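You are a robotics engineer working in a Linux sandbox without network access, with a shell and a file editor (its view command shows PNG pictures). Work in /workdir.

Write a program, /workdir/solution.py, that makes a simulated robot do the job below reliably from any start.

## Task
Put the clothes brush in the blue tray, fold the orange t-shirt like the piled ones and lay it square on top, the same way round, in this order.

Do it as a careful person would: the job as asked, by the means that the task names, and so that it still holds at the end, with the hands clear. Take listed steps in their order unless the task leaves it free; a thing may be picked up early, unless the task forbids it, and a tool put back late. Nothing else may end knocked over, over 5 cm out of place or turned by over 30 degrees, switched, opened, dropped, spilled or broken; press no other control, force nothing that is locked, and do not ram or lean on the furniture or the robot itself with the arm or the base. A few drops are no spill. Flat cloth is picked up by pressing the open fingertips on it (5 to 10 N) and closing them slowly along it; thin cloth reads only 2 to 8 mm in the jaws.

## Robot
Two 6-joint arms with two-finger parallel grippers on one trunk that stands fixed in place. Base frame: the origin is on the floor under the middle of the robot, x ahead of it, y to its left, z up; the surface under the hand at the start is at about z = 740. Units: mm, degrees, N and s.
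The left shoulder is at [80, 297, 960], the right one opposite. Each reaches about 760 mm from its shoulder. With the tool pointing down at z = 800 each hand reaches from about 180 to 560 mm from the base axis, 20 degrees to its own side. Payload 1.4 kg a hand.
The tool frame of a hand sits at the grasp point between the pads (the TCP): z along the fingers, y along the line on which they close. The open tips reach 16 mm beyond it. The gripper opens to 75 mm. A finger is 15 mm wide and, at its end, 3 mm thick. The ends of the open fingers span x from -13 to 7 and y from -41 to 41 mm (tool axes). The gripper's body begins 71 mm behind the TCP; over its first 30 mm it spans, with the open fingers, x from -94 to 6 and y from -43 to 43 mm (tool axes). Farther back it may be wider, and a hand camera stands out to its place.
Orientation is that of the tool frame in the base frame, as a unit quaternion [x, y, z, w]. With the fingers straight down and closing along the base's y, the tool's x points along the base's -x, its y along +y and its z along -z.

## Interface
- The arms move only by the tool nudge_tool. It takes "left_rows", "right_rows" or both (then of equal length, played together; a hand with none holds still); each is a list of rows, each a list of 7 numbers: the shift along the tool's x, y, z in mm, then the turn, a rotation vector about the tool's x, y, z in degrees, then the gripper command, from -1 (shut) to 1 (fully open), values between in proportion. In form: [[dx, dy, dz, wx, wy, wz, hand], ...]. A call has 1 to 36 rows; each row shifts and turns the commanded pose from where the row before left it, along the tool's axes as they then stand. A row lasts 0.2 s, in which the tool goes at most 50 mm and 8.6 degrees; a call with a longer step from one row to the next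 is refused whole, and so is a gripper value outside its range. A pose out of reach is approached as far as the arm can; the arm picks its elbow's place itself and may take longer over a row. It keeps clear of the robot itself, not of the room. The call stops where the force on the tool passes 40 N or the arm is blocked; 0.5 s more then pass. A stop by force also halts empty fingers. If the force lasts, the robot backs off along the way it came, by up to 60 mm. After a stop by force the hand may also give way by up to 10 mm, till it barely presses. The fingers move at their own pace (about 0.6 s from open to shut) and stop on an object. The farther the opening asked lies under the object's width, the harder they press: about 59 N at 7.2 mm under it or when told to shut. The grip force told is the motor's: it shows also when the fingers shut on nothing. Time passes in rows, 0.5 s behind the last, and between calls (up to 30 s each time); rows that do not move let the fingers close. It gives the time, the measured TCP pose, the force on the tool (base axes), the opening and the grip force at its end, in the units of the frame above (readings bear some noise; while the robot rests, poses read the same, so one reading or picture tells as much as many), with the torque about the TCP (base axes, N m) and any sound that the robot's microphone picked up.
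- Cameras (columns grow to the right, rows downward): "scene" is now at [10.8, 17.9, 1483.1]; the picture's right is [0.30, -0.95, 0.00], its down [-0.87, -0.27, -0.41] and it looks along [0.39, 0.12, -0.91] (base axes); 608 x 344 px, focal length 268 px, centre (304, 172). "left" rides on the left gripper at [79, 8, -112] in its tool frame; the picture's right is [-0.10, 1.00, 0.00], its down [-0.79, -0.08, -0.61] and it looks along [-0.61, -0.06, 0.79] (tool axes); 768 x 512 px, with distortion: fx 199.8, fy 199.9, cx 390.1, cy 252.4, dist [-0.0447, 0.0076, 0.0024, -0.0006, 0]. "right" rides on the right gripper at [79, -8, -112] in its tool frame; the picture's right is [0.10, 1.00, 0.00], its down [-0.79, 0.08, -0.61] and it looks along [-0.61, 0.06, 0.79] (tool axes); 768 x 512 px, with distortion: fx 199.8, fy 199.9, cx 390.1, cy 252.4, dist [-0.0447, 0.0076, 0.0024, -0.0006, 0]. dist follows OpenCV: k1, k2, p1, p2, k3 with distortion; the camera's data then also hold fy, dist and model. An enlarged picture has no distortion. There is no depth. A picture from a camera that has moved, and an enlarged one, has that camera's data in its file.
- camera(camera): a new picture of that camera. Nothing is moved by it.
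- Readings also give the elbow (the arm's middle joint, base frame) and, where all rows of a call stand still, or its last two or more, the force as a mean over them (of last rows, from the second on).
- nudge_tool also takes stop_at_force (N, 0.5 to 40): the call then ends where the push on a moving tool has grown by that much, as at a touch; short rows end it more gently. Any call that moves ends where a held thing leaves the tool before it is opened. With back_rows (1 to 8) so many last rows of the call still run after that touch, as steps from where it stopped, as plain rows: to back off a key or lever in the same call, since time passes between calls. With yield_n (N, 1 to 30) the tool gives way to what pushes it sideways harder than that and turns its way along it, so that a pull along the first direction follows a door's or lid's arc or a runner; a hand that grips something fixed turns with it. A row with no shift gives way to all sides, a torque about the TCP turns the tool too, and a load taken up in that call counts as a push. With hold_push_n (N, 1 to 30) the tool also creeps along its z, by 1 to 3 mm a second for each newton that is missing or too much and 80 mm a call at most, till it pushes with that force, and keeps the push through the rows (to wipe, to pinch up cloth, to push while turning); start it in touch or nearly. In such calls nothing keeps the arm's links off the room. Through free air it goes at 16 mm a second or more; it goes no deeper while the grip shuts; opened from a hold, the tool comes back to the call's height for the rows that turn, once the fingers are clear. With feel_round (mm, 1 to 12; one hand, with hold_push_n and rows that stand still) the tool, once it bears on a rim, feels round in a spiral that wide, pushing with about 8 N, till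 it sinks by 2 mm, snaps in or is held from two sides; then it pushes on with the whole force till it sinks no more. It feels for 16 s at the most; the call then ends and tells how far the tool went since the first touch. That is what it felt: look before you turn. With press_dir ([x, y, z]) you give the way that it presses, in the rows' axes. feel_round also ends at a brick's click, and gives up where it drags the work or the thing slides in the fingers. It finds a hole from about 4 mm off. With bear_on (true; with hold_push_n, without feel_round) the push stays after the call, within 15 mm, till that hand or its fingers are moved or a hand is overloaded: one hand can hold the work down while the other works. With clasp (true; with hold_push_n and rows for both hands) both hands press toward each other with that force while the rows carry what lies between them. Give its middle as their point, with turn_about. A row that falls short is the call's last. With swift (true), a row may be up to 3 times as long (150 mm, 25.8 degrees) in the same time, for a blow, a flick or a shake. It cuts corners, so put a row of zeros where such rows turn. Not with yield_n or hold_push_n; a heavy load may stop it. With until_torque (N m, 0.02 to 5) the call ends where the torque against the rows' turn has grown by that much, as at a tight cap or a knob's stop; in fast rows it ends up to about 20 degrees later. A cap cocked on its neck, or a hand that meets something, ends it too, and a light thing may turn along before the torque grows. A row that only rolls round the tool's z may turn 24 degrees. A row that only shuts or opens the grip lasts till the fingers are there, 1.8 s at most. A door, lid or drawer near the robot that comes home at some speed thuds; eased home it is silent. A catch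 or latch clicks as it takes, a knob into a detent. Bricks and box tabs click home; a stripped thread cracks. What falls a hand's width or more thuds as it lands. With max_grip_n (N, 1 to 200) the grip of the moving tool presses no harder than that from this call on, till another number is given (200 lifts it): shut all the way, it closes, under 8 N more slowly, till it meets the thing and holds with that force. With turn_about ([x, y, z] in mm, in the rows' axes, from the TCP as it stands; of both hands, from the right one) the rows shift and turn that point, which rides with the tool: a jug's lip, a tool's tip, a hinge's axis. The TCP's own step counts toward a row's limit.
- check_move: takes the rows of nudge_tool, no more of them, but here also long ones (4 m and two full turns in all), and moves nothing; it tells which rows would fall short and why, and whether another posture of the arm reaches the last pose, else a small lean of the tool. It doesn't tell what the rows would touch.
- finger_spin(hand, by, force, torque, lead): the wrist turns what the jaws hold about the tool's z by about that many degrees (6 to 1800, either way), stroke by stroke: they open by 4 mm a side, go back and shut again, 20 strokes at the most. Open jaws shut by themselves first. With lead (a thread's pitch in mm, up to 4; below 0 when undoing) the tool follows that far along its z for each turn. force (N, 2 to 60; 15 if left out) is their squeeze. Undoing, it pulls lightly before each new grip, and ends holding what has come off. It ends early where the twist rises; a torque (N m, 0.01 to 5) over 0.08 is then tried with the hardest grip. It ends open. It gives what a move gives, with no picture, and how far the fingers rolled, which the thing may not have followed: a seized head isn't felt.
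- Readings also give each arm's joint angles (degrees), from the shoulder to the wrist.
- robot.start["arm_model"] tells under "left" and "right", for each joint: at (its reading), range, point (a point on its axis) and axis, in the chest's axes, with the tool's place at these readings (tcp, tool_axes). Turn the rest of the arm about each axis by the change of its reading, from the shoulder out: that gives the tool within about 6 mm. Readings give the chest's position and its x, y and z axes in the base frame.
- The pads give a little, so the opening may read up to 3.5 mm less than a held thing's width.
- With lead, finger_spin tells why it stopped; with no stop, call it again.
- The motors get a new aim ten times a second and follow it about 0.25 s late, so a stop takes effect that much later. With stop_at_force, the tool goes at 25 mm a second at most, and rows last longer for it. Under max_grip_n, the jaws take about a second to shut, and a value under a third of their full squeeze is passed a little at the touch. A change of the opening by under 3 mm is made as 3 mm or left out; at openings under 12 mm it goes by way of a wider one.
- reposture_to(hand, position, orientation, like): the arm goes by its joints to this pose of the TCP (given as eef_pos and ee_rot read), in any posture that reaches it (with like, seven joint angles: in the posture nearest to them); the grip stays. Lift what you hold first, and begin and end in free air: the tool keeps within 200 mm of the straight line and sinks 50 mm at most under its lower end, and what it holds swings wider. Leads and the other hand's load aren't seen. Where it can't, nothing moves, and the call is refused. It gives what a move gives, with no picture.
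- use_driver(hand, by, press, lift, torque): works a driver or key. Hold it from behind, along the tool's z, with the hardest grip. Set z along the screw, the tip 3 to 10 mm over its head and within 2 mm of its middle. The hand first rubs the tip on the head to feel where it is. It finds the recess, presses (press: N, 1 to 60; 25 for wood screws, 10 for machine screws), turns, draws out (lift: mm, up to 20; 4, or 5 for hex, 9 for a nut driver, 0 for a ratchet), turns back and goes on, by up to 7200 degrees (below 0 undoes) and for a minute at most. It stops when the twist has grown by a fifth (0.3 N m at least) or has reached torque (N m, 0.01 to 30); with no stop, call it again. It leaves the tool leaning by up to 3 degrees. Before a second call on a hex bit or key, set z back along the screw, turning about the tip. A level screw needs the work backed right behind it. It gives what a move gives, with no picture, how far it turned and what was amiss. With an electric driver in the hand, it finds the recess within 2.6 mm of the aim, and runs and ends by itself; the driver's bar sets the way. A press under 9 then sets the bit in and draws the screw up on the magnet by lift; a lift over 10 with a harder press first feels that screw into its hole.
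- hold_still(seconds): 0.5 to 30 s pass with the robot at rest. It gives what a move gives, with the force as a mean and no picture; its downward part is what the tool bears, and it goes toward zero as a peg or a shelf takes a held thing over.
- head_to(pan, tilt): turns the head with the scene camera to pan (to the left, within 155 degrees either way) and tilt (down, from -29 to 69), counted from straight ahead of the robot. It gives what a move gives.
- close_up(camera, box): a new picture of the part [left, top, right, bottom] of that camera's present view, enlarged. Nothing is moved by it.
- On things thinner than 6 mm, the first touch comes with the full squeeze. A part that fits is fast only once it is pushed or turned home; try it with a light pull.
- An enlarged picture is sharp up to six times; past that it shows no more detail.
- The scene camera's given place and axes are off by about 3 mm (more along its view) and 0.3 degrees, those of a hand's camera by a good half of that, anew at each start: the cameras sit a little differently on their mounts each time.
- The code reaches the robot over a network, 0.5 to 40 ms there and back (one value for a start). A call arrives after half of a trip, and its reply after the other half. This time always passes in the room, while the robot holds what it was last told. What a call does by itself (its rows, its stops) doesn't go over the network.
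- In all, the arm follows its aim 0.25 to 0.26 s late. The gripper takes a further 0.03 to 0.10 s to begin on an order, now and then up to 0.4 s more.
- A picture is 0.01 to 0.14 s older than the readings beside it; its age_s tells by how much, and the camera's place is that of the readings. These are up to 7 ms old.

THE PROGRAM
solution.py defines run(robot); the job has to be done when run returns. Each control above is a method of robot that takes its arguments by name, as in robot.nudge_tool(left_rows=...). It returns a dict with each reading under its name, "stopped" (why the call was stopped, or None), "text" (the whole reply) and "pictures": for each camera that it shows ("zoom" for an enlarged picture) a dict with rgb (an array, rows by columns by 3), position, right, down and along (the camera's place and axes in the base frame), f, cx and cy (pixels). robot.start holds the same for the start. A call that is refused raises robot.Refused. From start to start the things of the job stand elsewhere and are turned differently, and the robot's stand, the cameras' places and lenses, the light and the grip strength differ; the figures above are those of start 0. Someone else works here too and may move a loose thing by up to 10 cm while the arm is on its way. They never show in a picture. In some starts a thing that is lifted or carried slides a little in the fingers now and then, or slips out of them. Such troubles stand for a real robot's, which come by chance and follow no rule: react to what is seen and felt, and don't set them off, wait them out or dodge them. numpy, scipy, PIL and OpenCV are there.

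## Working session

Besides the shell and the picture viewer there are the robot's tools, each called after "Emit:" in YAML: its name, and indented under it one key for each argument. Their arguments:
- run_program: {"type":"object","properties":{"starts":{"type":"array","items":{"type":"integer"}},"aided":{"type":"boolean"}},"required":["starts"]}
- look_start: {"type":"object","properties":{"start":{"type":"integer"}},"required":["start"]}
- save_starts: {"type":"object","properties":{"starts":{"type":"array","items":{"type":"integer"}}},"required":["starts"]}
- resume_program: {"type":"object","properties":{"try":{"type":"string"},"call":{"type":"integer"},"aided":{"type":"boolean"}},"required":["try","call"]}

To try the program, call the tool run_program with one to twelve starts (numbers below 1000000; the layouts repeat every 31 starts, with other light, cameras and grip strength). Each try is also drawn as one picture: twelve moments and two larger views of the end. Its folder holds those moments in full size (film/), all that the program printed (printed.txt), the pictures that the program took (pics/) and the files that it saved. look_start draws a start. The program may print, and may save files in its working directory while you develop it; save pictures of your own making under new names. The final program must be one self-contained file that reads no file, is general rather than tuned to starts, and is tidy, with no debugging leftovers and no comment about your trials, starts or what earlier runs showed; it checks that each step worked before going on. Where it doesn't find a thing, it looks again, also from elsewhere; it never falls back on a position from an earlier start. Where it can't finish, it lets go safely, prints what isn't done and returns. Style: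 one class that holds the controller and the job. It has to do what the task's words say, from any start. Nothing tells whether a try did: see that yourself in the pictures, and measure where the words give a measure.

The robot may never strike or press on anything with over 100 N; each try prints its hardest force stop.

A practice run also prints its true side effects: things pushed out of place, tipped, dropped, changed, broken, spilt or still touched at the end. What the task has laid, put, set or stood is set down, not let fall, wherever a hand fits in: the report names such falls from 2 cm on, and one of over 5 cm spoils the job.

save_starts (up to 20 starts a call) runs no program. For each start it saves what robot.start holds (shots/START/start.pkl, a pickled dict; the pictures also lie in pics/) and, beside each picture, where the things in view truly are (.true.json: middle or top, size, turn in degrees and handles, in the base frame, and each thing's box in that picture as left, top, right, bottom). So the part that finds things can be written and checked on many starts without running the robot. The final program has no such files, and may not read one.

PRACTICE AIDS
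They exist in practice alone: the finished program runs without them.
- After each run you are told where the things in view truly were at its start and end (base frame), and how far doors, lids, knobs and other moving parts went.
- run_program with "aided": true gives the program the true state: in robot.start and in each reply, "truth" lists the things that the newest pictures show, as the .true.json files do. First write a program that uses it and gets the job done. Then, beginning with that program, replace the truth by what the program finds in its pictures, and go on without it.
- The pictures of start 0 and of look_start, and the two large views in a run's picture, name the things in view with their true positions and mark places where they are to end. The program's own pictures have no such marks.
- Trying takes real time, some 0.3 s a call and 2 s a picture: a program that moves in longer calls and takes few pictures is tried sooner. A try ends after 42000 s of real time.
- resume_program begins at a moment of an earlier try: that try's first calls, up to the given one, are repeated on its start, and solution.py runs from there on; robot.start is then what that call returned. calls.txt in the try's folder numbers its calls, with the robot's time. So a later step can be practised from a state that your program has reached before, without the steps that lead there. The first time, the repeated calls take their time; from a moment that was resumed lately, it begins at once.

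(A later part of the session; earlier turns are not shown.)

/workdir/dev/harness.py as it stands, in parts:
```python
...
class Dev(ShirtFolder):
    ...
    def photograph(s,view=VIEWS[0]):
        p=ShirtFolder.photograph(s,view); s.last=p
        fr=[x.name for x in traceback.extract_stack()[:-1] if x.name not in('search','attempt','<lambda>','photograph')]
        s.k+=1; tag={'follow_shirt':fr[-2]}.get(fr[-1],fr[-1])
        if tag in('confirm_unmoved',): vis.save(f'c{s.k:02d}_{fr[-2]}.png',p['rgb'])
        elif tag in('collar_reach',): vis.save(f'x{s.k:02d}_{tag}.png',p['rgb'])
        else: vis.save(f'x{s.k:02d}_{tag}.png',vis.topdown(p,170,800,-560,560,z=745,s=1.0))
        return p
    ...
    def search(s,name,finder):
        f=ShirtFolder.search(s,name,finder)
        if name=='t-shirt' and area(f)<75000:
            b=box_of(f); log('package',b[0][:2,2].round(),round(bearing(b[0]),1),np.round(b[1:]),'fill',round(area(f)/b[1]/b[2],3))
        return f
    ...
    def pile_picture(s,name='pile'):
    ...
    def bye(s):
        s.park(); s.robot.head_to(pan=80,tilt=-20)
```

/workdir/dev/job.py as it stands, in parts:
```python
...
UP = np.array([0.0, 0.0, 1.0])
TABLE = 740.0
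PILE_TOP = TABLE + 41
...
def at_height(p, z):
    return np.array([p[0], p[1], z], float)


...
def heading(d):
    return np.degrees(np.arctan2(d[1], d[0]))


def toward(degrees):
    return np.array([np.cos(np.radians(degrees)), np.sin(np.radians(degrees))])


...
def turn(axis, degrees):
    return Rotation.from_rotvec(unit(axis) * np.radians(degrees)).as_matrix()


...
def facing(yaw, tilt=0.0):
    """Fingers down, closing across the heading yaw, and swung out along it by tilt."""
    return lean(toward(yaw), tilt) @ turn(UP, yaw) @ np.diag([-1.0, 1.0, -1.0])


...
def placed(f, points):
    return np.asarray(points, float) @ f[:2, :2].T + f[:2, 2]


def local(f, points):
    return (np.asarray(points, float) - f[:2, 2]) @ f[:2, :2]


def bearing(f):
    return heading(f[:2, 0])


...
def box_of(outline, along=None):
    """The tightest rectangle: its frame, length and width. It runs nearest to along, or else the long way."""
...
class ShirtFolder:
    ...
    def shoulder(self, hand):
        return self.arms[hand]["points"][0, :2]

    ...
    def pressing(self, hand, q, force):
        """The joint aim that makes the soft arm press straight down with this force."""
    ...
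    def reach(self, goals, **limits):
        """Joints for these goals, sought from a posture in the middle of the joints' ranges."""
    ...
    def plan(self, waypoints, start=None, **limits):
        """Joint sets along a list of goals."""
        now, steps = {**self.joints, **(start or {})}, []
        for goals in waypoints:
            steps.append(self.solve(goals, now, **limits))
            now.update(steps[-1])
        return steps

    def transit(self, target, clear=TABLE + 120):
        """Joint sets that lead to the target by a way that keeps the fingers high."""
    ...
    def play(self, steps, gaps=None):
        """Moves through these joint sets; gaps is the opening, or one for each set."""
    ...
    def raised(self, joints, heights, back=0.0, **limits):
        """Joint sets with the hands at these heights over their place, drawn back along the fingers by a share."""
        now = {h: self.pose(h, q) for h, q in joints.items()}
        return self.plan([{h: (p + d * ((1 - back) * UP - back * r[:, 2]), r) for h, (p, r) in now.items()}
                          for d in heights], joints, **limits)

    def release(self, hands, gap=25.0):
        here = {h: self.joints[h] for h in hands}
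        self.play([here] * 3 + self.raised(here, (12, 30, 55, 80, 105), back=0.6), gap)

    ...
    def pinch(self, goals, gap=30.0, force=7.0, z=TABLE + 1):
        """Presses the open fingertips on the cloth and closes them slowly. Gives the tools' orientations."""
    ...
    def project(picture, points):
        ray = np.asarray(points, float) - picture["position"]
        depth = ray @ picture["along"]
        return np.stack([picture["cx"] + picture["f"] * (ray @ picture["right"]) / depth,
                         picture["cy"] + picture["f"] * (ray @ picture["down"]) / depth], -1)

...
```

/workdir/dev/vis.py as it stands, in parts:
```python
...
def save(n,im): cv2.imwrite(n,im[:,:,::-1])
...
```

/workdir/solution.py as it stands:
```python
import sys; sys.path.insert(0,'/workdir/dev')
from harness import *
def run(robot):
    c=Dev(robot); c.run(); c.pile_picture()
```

View /workdir/dev/u.png

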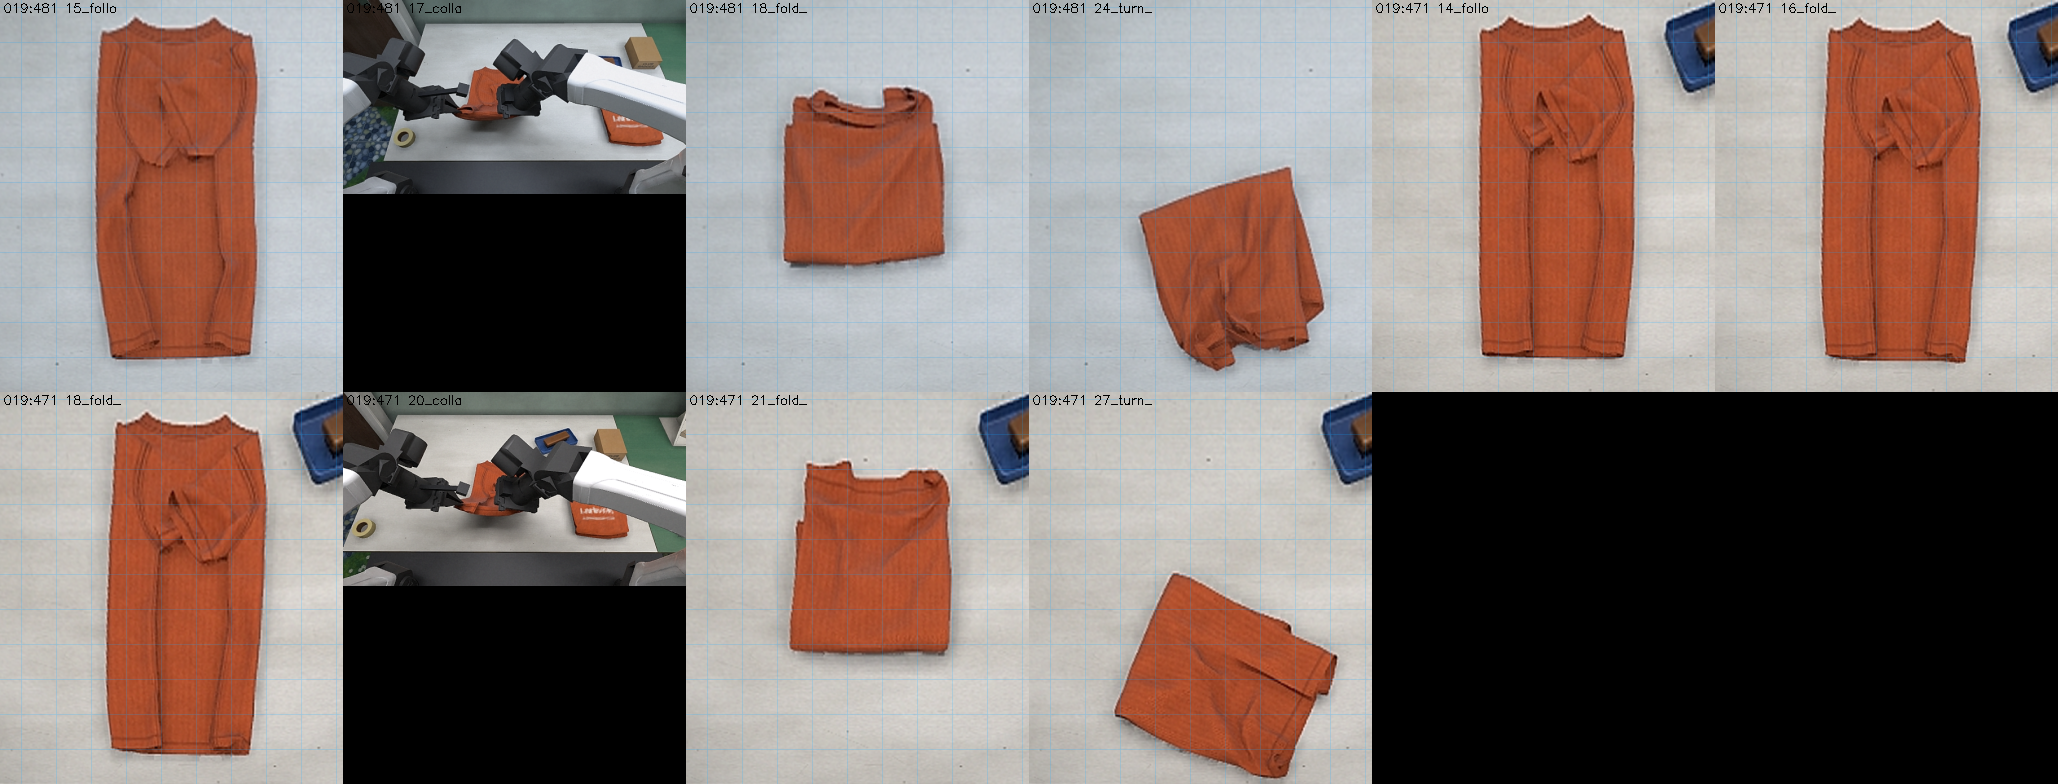

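View /workdir/dev/t.png

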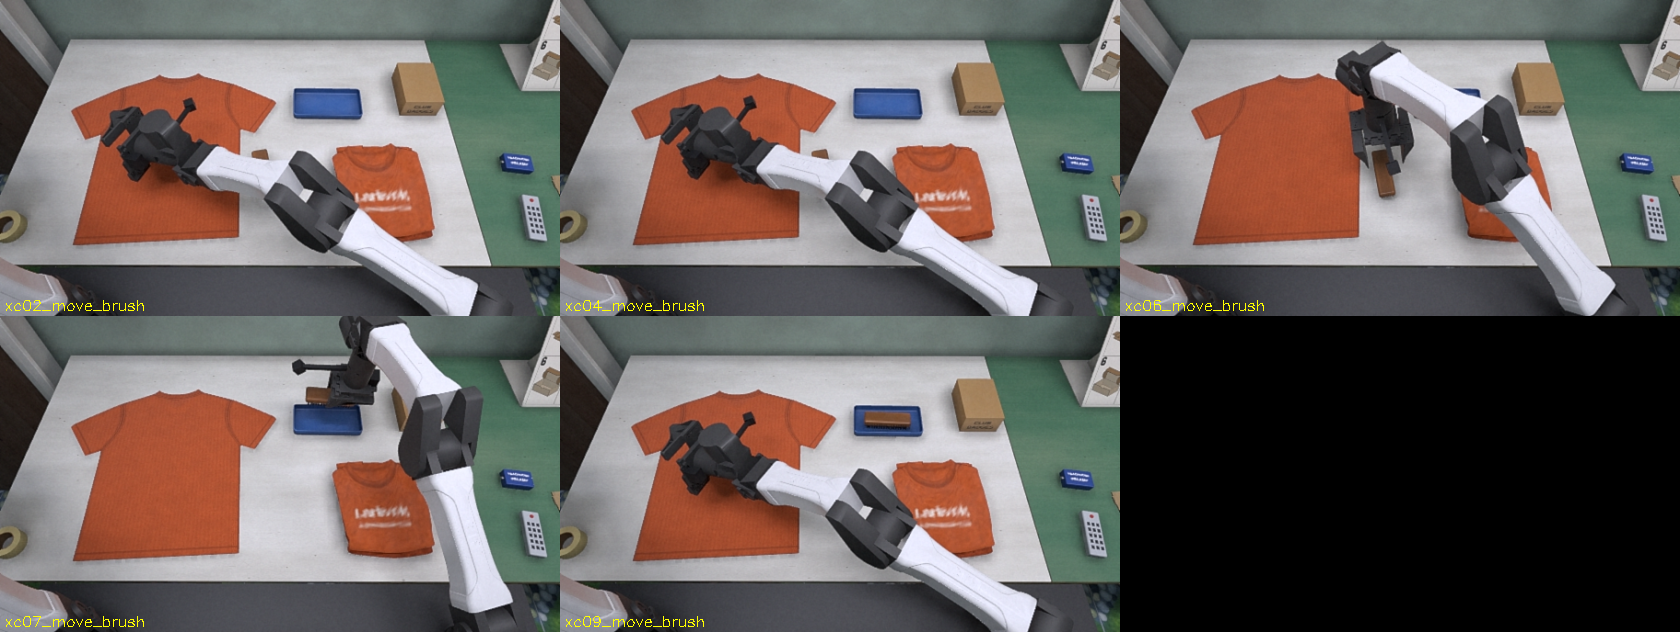

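```bash
cd /workdir; python3 dev/row.py 019 481,471 'in_half$,turn_round' 190 680 -160 230 0.6 7; grep -h slide runs/019_start481/log.txt | tail -6 | cut -c1-150; grep -h twist runs/016_start92/log.txt | cut -c1-150;  tail -8 runs/016_start92/solution.py
```

```text
66 [172.4/606] slide  | l [356  52 750] z[-0.02  0.04 -1.  ] F[0 0 4] w74.6
67 [174.5/630] slide  | l [359  45 826] z[-0.    0.02 -1.  ] F[ 0  0 -2] w74.7
70 [187.1/673] slide  | l [358  44 827] z[-0.01  0.02 -1.  ] F[-2  1 -2] w74.7
73 [197.9/720] slide  | l [357  45 827] z[-0.01  0.02 -1.  ] F[-2  2 -2] w74.7
76 [208.3/758] slide  | l [358  45 827] z[-0.01  0.02 -1.  ] F[ 0  0 -2] w74.7
79 [218.8/803] slide  | l [357  46 826] z[-0.01  0.02 -1.  ] F[ 2 -2 -2] w74.7
[105.7/93] twist  | l tip[421 100 749] z[-0.04  0.03 -1.  ] err[-12   1   6] F[ 4 -1  4] w74.5/0
[119.8/202] twist  | l tip[419  80 751] z[-0.05  0.02 -1.  ] err[-15  -1   8] F[ 5 -4  4] w74.5/0
def run(robot):
    c=X(robot)
    K=c.look('a',z=755)[0]; P,U,L,w=box_of(K,np.array([1.,0]))
    twist(c,'left',P,90,(-20,-40),force=4)
    K=c.look('b',z=755)[0]; P,U,L,w=box_of(K,np.array([0,1.]))
    twist(c,'left',P,85,(0,-30),force=4)
    K=c.look('c',z=755)[0]; P,U,L,w=box_of(K,np.array([-1.,0]))
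    bye(c)
```

View /workdir/dev/t.png

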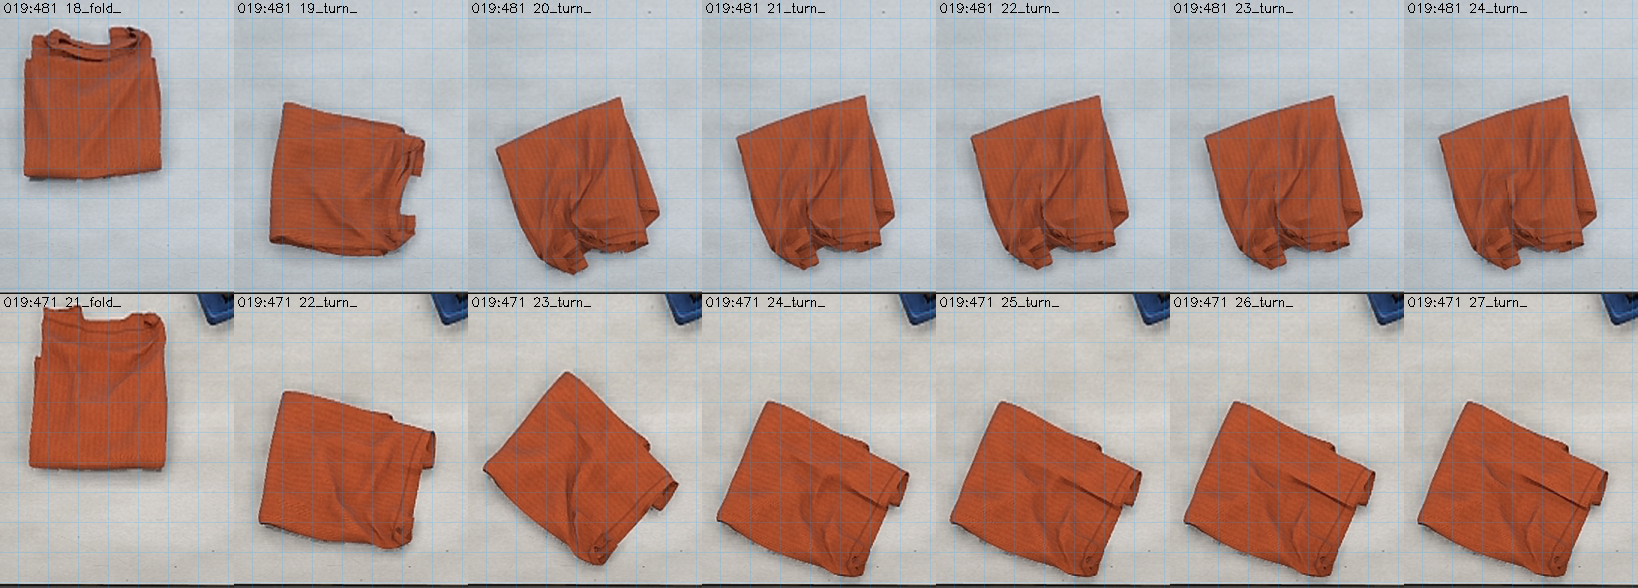

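```bash
cd /workdir; grep MARK runs/019_start481/log.txt runs/019_start471/log.txt; sed -i "s/fr=\[x.name for x in traceback.extract_stack()\[:-1\] if x.name not in('search','attempt','<lambda>','photograph')\]/fr=[x.name for x in traceback.extract_stack()[:-1] if x.name not in('search','attempt','<lambda>','photograph','follow_shirt')]/; s/tag={'follow_shirt':fr\[-2\]}.get(fr\[-1\],fr\[-1\])/tag=fr[-1]/" dev/harness.py
cat >> dev/harness.py <<'E'
    def snap(s,name,box=((150,800),(-560,400))):
        px=s.project(s.scene,[[x,y,TABLE] for x in box[0] for y in box[1]]); size=s.scene['rgb'].shape[1::-1]
        p=s.robot.close_up(camera='scene',box=np.r_[np.clip(px.min(0),0,size),np.clip(px.max(0),0,size)].tolist())['pictures']['zoom']
        s.k+=1; vis.save(f'x{s.k:02d}_{name}.png',p['rgb'])
    def see(s): s.outline=s.search('t-shirt',s.find_shirt)
def variant(first): return int(os.path.basename(os.getcwd())[:3])-first
E
cat > dev/e2.py <<'E'
from harness import *
def follow(c,goal,course,pace=20):
    course=np.array(course,float); way=np.r_[0,np.cumsum(np.linalg.norm(np.diff(course,axis=0)*[1,1,1,3],axis=1))]
    c.play(c.plan([goal(*(np.interp(m,way,k) for k in course.T)) for m in np.linspace(0,way[-1],int(way[-1]/pace)+2)[1:]]))
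def lay_course(pile,hang,ang,end=15,start=25,zend=22,mu=0.4,top=PILE_TOP):
    final=end-122; out=[(*placed(pile,[final+hang+start,0]),top+hang+25,ang)]
    for lying in np.linspace(1,hang-15,30):
        sag,free=mu*lying,hang-lying; run,h=lying+sag*np.arcsinh(free/sag),np.hypot(free,sag)-sag
        out.append((*placed(pile,[final+hang-run+start*(1-run/hang),0]),top+zend*run/hang+h,ang))
    return out
def one_hand(c,gap=45.,inset=12):
    B,L,w=box_of(c.outline,0); u,v=local(B,c.outline).T; a=bearing(B)
    A=placed(B,[u[np.abs(v)<8].min()+inset,0]); R=c.pinch({'right':(A,facing(a+90,5))},gap,8.,TABLE+5)['right']
    g=lambda x,y,z,t:{'right':(np.array([x,y,z]),turn(UP,t)@R)}
    hang=L-22; high=PILE_TOP+hang+25; pile=c.things['pile']; lay=lay_course(pile,hang,bearing(pile)-a-180)
    follow(c,g,[(*A,TABLE+5,0),(*(A+[20,0]),TABLE+90,0),(*(A+[40,-20]),high,0)]); c.snap('hang')
    follow(c,g,[(*(A+[40,-20]),high,0),lay[0]]); c.snap('above')
    follow(c,g,lay,15); c.release(['right'],35.); c.pile_picture()
def roll_turn(c,force,total=-200,goal=(380,50),loops=1,r=55,z=TABLE+3,gap=75.):
    B,L,w=box_of(c.outline,0); P=B[:2,2]; goal=np.array(goal,float)
    yaw=heading((P+goal)/2-c.shoulder('left'))-total/2; way=[]
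    for s in np.linspace(0,1,50):
        p=P+(goal-P)*s+r*np.array([np.cos(2*np.pi*loops*s)-1,np.sin(2*np.pi*loops*s)])*[0.6,1]
        way.append({'left':(at_height(p,z),facing(yaw+total*s))})
    st=c.plan(way,c.reach(way[0],level=True,force=force),level=True,force=force); ab=c.raised(st[0],(15,55),level=True)
    pr=[{h:c.pressing(h,q,force) for h,q in s.items()} for s in st]
    c.play(c.transit(ab[1])+[ab[0],st[0],pr[0]],gap); c.play(pr); c.play([st[-1]]+c.raised(st[-1],(20,50,80))); c.see()
def drag_turn(c,lift=60,total=-185,goal=(400,60),gap=45.):
    B,L,w=box_of(c.outline,0); u,v=local(B,c.outline).T; a=bearing(B); P=B[:2,2]; goal=np.array(goal,float)
    A=placed(B,[u[np.abs(v)<8].min()+12,0]); rad=np.linalg.norm(A-P)
    R=c.pinch({'left':(A,facing(a+90,0))},gap,8.,TABLE+5)['left']
    g=lambda x,y,z,t:{'left':(np.array([x,y,z]),turn(UP,t)@R)}
    course=[(*A,TABLE+5,0)]
    for s in np.linspace(0,1,25):
        course.append((*(P+(goal-[30,0]-P)*min(1,1.5*s)+rad*toward(a+180+total*s)),TABLE+lift,total*s))
    course.append((*(goal+rad*toward(a+180+total)+[10,0]),TABLE+18,total))
    follow(c,g,course,15); c.release(['left'],35.); c.see()
E
cat > solution.py <<'E'
import sys; sys.path.insert(0,'/workdir/dev')
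from e2 import *
def run(robot):
    c=Dev(robot,('019_start481','half')); V=variant(20)
    [lambda:one_hand(c),lambda:roll_turn(c,8),lambda:roll_turn(c,4),lambda:drag_turn(c)][V]()
    c.bye()
E
```

```text
runs/019_start481/log.txt:MARK flat 15
runs/019_start481/log.txt:MARK strip 52
runs/019_start481/log.txt:MARK half 61
runs/019_start471/log.txt:MARK flat 15
runs/019_start471/log.txt:MARK strip 48
runs/019_start471/log.txt:MARK half 71
```

```bash
cd /workdir; sed -n 58,64p runs/019_start481/calls.txt; head -2 runs/019_start481/calls.txt; grep -B3 'MARK half' runs/019_start481/log.txt | cut -c1-80
```

```text
58 140.6 s nudge_tool
59 142.9 s nudge_tool
60 148.2 s nudge_tool
61 148.2 s close_up
62 156.3 s nudge_tool
63 159.2 s nudge_tool
64 164.4 s nudge_tool
1 3.6 s nudge_tool
2 4.7 s head_to
59 [142.9/469] release  | l [573 171 853] z[ 0.15 -0.25 -0.96] F[-4 -2 -2] w24.5
60 [148.2/473] park  | l [315 559 942] z[ 0.14  0.09 -0.99] F[4 4 2] w74.7 | r [
package [508.  77.] 0.5 [248. 225.] fill 0.885
MARK half 61
```

Emit:
resume_program:
  try: "019_start481"
  call: 61

```text
start 481: the program ran to its end; ended at 187 s after 13 calls; force stops 0; side effects: none; picture: runs/020_start481/film.png
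truly, at the start (base frame, mm): clothes brush middle [456.0, -222.0, 757.0], turned -4.0 degrees; tee tray top [609.0, -375.0, 744.0], turned -94.0 degrees; orange t-shirt middle [494.0, 74.0, 742.0], its own corners (two of the hem, then the upper outer ends) [[246.0, -124.0, 742.0], [223.0, 240.0, 743.0], [604.0, 356.0, 743.0], [638.0, -192.0, 743.0]], the middle of its top edge [718.0, 88.0, 742.0], 100% lying open; folded club shirt middle [366.0, -425.0, 771.0], turned -89.0 degrees; folded club shirt middle [364.0, -433.0, 750.0], turned -91.0 degrees; blue tray middle [609.0, -375.0, 751.0], turned -94.0 degrees; paper tape roll middle [274.0, 410.0, 752.0], turned -90.0 degrees
truly, at the end (base frame, mm): clothes brush middle [610.0, -369.0, 761.0], turned 93.0 degrees; tee tray top [609.0, -375.0, 744.0], turned -94.0 degrees; orange t-shirt middle [343.0, -412.0, 800.0], its own corners (two of the hem, then the upper outer ends) [[476.0, -307.0, 782.0], [487.0, -452.0, 782.0], [330.0, -395.0, 811.0], [343.0, -441.0, 794.0]], the middle of its top edge [430.0, -399.0, 786.0], 25% lying open; folded club shirt middle [366.0, -425.0, 771.0], turned -89.0 degrees; folded club shirt middle [364.0, -433.0, 750.0], turned -91.0 degrees; paper tape roll middle [274.0, 410.0, 752.0], turned -90.0 degrees; remote middle [299.0, -770.0, 749.0], turned -10.0 degrees; preamp middle [439.0, -780.0, 751.0], turned -98.0 degrees; mailer left inner wall middle [356.0, -891.0, 741.0], turned to 0.0 degrees (shut 90.0, open 0.0); badge carton middle [664.0, -570.0, 770.0], turned -90.0 degrees; blue tray middle [609.0, -375.0, 751.0], turned -94.0 degrees; mailer left wall top middle [356.0, -925.0, 741.0], turned to 0.0 degrees (shut 90.0, open 0.0)
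truly, parts that move: mailer left inner wall turns from 90 (shut) to 0 (open) degrees: 0 at the start, 0 to 0 on the way, 0 at the end; mailer left wall top turns from 90 (shut) to 0 (open) degrees: 0 at the start, 0 to 0 on the way, 0 at the end
```

Emit:
resume_program:
  try: "019_start481"
  call: 61

```text
start 481: the program ran to its end; ended at 172 s after 7 calls; force stops 0; side effects: none; picture: runs/021_start481/film.png
truly, at the start (base frame, mm): clothes brush middle [456.0, -222.0, 757.0], turned -4.0 degrees; tee tray top [609.0, -375.0, 744.0], turned -94.0 degrees; orange t-shirt middle [494.0, 74.0, 742.0], its own corners (two of the hem, then the upper outer ends) [[246.0, -124.0, 742.0], [223.0, 240.0, 743.0], [604.0, 356.0, 743.0], [638.0, -192.0, 743.0]], the middle of its top edge [718.0, 88.0, 742.0], 100% lying open; folded club shirt middle [366.0, -425.0, 771.0], turned -89.0 degrees; folded club shirt middle [364.0, -433.0, 750.0], turned -91.0 degrees; blue tray middle [609.0, -375.0, 751.0], turned -94.0 degrees; paper tape roll middle [274.0, 410.0, 752.0], turned -90.0 degrees
truly, at the end (base frame, mm): clothes brush middle [610.0, -369.0, 761.0], turned 93.0 degrees; tee tray top [609.0, -375.0, 744.0], turned -94.0 degrees; orange t-shirt middle [399.0, 48.0, 751.0], its own corners (two of the hem, then the upper outer ends) [[263.0, 57.0, 745.0], [283.0, -40.0, 742.0], [392.0, 76.0, 752.0], [386.0, 24.0, 749.0]], the middle of its top edge [299.0, 10.0, 742.0], 29% lying open; folded club shirt middle [366.0, -425.0, 771.0], turned -89.0 degrees; folded club shirt middle [364.0, -433.0, 750.0], turned -91.0 degrees; paper tape roll middle [274.0, 410.0, 752.0], turned -90.0 degrees; remote middle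 [299.0, -770.0, 749.0], turned -10.0 degrees; preamp middle [439.0, -780.0, 751.0], turned -98.0 degrees; badge carton middle [664.0, -570.0, 770.0], turned -90.0 degrees; mailer left inner wall middle [356.0, -891.0, 741.0], turned to 0.0 degrees (shut 90.0, open 0.0); blue tray middle [609.0, -375.0, 751.0], turned -94.0 degrees; mailer left wall top middle [356.0, -925.0, 741.0], turned to 0.0 degrees (shut 90.0, open 0.0)
truly, parts that move: mailer left inner wall turns from 90 (shut) to 0 (open) degrees: 0 at the start, 0 to 0 on the way, 0 at the end; mailer left wall top turns from 90 (shut) to 0 (open) degrees: 0 at the start, 0 to 0 on the way, 0 at the end
```

Emit:
resume_program:
  try: "019_start481"
  call: 61

```text
start 481: the program ran to its end; ended at 172 s after 7 calls; force stops 0; side effects: none; picture: runs/022_start481/film.png
truly, at the start (base frame, mm): clothes brush middle [456.0, -222.0, 757.0], turned -4.0 degrees; tee tray top [609.0, -375.0, 744.0], turned -94.0 degrees; orange t-shirt middle [494.0, 74.0, 742.0], its own corners (two of the hem, then the upper outer ends) [[246.0, -124.0, 742.0], [223.0, 240.0, 743.0], [604.0, 356.0, 743.0], [638.0, -192.0, 743.0]], the middle of its top edge [718.0, 88.0, 742.0], 100% lying open; folded club shirt middle [366.0, -425.0, 771.0], turned -89.0 degrees; folded club shirt middle [364.0, -433.0, 750.0], turned -91.0 degrees; blue tray middle [609.0, -375.0, 751.0], turned -94.0 degrees; paper tape roll middle [274.0, 410.0, 752.0], turned -90.0 degrees
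truly, at the end (base frame, mm): clothes brush middle [610.0, -369.0, 761.0], turned 93.0 degrees; tee tray top [609.0, -375.0, 744.0], turned -94.0 degrees; orange t-shirt middle [403.0, 39.0, 751.0], its own corners (two of the hem, then the upper outer ends) [[264.0, 61.0, 743.0], [277.0, -35.0, 742.0], [401.0, 68.0, 751.0], [388.0, 14.0, 749.0]], the middle of its top edge [299.0, 13.0, 742.0], 29% lying open; folded club shirt middle [366.0, -425.0, 771.0], turned -89.0 degrees; folded club shirt middle [364.0, -433.0, 750.0], turned -91.0 degrees; paper tape roll middle [274.0, 410.0, 752.0], turned -90.0 degrees; remote middle [299.0, -770.0, 749.0], turned -10.0 degrees; preamp middle [439.0, -780.0, 751.0], turned -98.0 degrees; badge carton middle [664.0, -570.0, 770.0], turned -90.0 degrees; mailer left inner wall middle [356.0, -891.0, 741.0], turned to 0.0 degrees (shut 90.0, open 0.0); blue tray middle [609.0, -375.0, 751.0], turned -94.0 degrees; mailer left wall top middle [356.0, -925.0, 741.0], turned to 0.0 degrees (shut 90.0, open 0.0)
truly, parts that move: mailer left inner wall turns from 90 (shut) to 0 (open) degrees: 0 at the start, 0 to 0 on the way, 0 at the end; mailer left wall top turns from 90 (shut) to 0 (open) degrees: 0 at the start, 0 to 0 on the way, 0 at the end
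```

Emit:
resume_program:
  try: "019_start481"
  call: 61

```text
start 481: the program ran to its end; ended at 177 s after 9 calls; force stops 0; side effects: none; picture: runs/023_start481/film.png
truly, at the start (base frame, mm): clothes brush middle [456.0, -222.0, 757.0], turned -4.0 degrees; tee tray top [609.0, -375.0, 744.0], turned -94.0 degrees; orange t-shirt middle [494.0, 74.0, 742.0], its own corners (two of the hem, then the upper outer ends) [[246.0, -124.0, 742.0], [223.0, 240.0, 743.0], [604.0, 356.0, 743.0], [638.0, -192.0, 743.0]], the middle of its top edge [718.0, 88.0, 742.0], 100% lying open; folded club shirt middle [366.0, -425.0, 771.0], turned -89.0 degrees; folded club shirt middle [364.0, -433.0, 750.0], turned -91.0 degrees; blue tray middle [609.0, -375.0, 751.0], turned -94.0 degrees; paper tape roll middle [274.0, 410.0, 752.0], turned -90.0 degrees
truly, at the end (base frame, mm): clothes brush middle [610.0, -369.0, 761.0], turned 93.0 degrees; tee tray top [609.0, -375.0, 744.0], turned -94.0 degrees; orange t-shirt middle [497.0, 60.0, 761.0], its own corners (two of the hem, then the upper outer ends) [[501.0, -57.0, 742.0], [583.0, -16.0, 742.0], [452.0, 70.0, 748.0], [514.0, 64.0, 748.0]], the middle of its top edge [531.0, -5.0, 742.0], 19% lying open; folded club shirt middle [366.0, -425.0, 771.0], turned -89.0 degrees; folded club shirt middle [364.0, -433.0, 750.0], turned -91.0 degrees; paper tape roll middle [274.0, 410.0, 752.0], turned -90.0 degrees; remote middle [299.0, -770.0, 749.0], turned -10.0 degrees; preamp middle [439.0, -780.0, 751.0], turned -98.0 degrees; badge carton middle [664.0, -570.0, 770.0], turned -90.0 degrees; mailer left inner wall middle [356.0, -891.0, 741.0], turned to 0.0 degrees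 (shut 90.0, open 0.0); blue tray middle [609.0, -375.0, 751.0], turned -94.0 degrees; mailer left wall top middle [356.0, -925.0, 741.0], turned to 0.0 degrees (shut 90.0, open 0.0)
truly, parts that move: mailer left inner wall turns from 90 (shut) to 0 (open) degrees: 0 at the start, 0 to 0 on the way, 0 at the end; mailer left wall top turns from 90 (shut) to 0 (open) degrees: 0 at the start, 0 to 0 on the way, 0 at the end
```

```bash
cd /workdir; grep -h -E 'package|!|SETB' runs/02[0-3]*/log.txt | cut -c1-150; python3 dev/row.py 020,021,022,023 481 '_' 190 680 -200 290 0.8 6
```

```text
package [388.  42.] 16.8 [246. 228.] fill 0.878
package [391.  34.] 10.5 [246. 229.] fill 0.882
package [507.  55.] 22.9 [229. 201.] fill 0.701
```

View /workdir/dev/t.png

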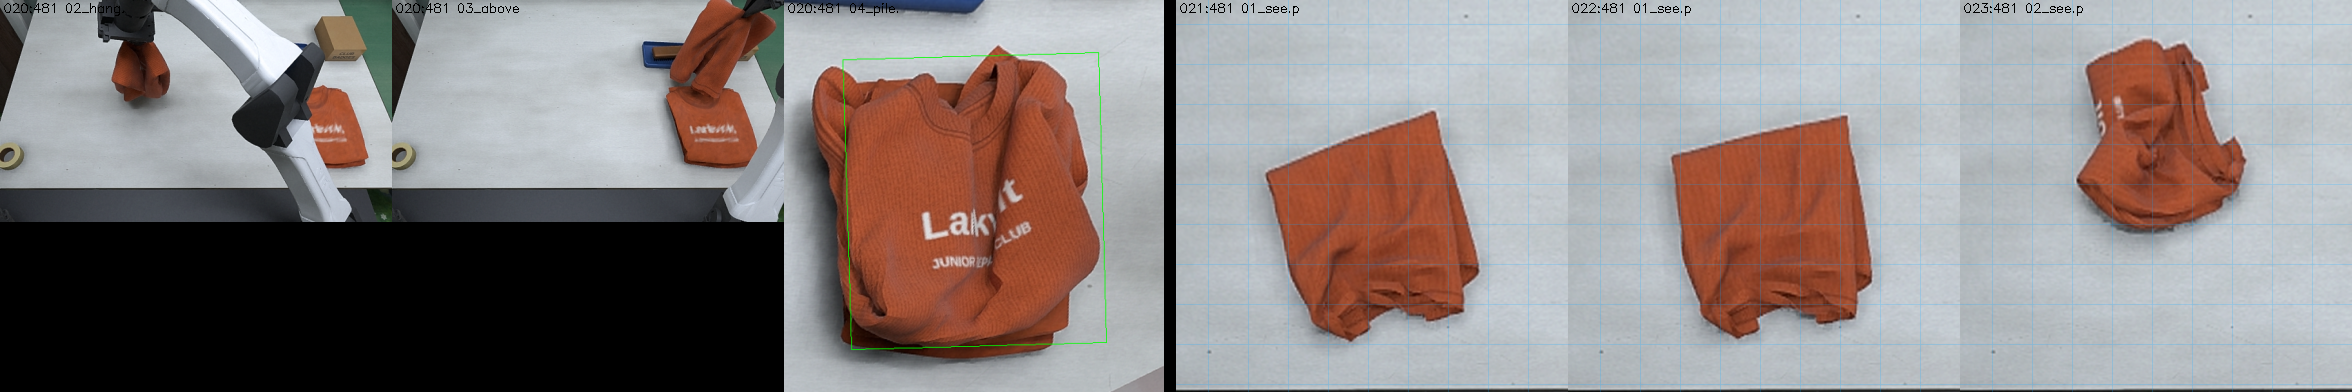

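```bash
cd /workdir; ls runs/019_start471/pics | wc -l; ls runs/019_start471/pics | grep -v json | sed 's/.*_//' | sort | uniq -c; ls runs/019_start471/film; cat runs/022_start481/calls.txt | tail -8; cat start0/pics/000_left.json
```

```text
64
      1 left.png
      1 right.png
      2 scene.png
     28 zoom.png
00_0s.png
01_18s.png
02_33s.png
03_51s.png
04_67s.png
05_85s.png
06_98s.png
07_127s.png
08_154s.png
09_188s.png
10_220s.png
11_256s.png
61 148.2 s close_up
62 152.7 s nudge_tool
63 160.4 s nudge_tool
64 163.8 s nudge_tool
65 165.1 s nudge_tool
66 170.3 s nudge_tool
67 170.3 s close_up
68 172.4 s head_to
{"position": [285.6, 259.1, 1064.5], "right": [0.0999, 0.995, 0.0059], "down": [0.7848, -0.0824, 0.6142], "along": [0.6116, -0.0567, -0.7892], "f": 199.8, "cx": 390.1, "cy": 252.4, "fy": 199.9, "dist": [-0.0447, 0.0076, 0.0024, -0.0006, 0], "model": "radial", "age_s": 0.032}
```

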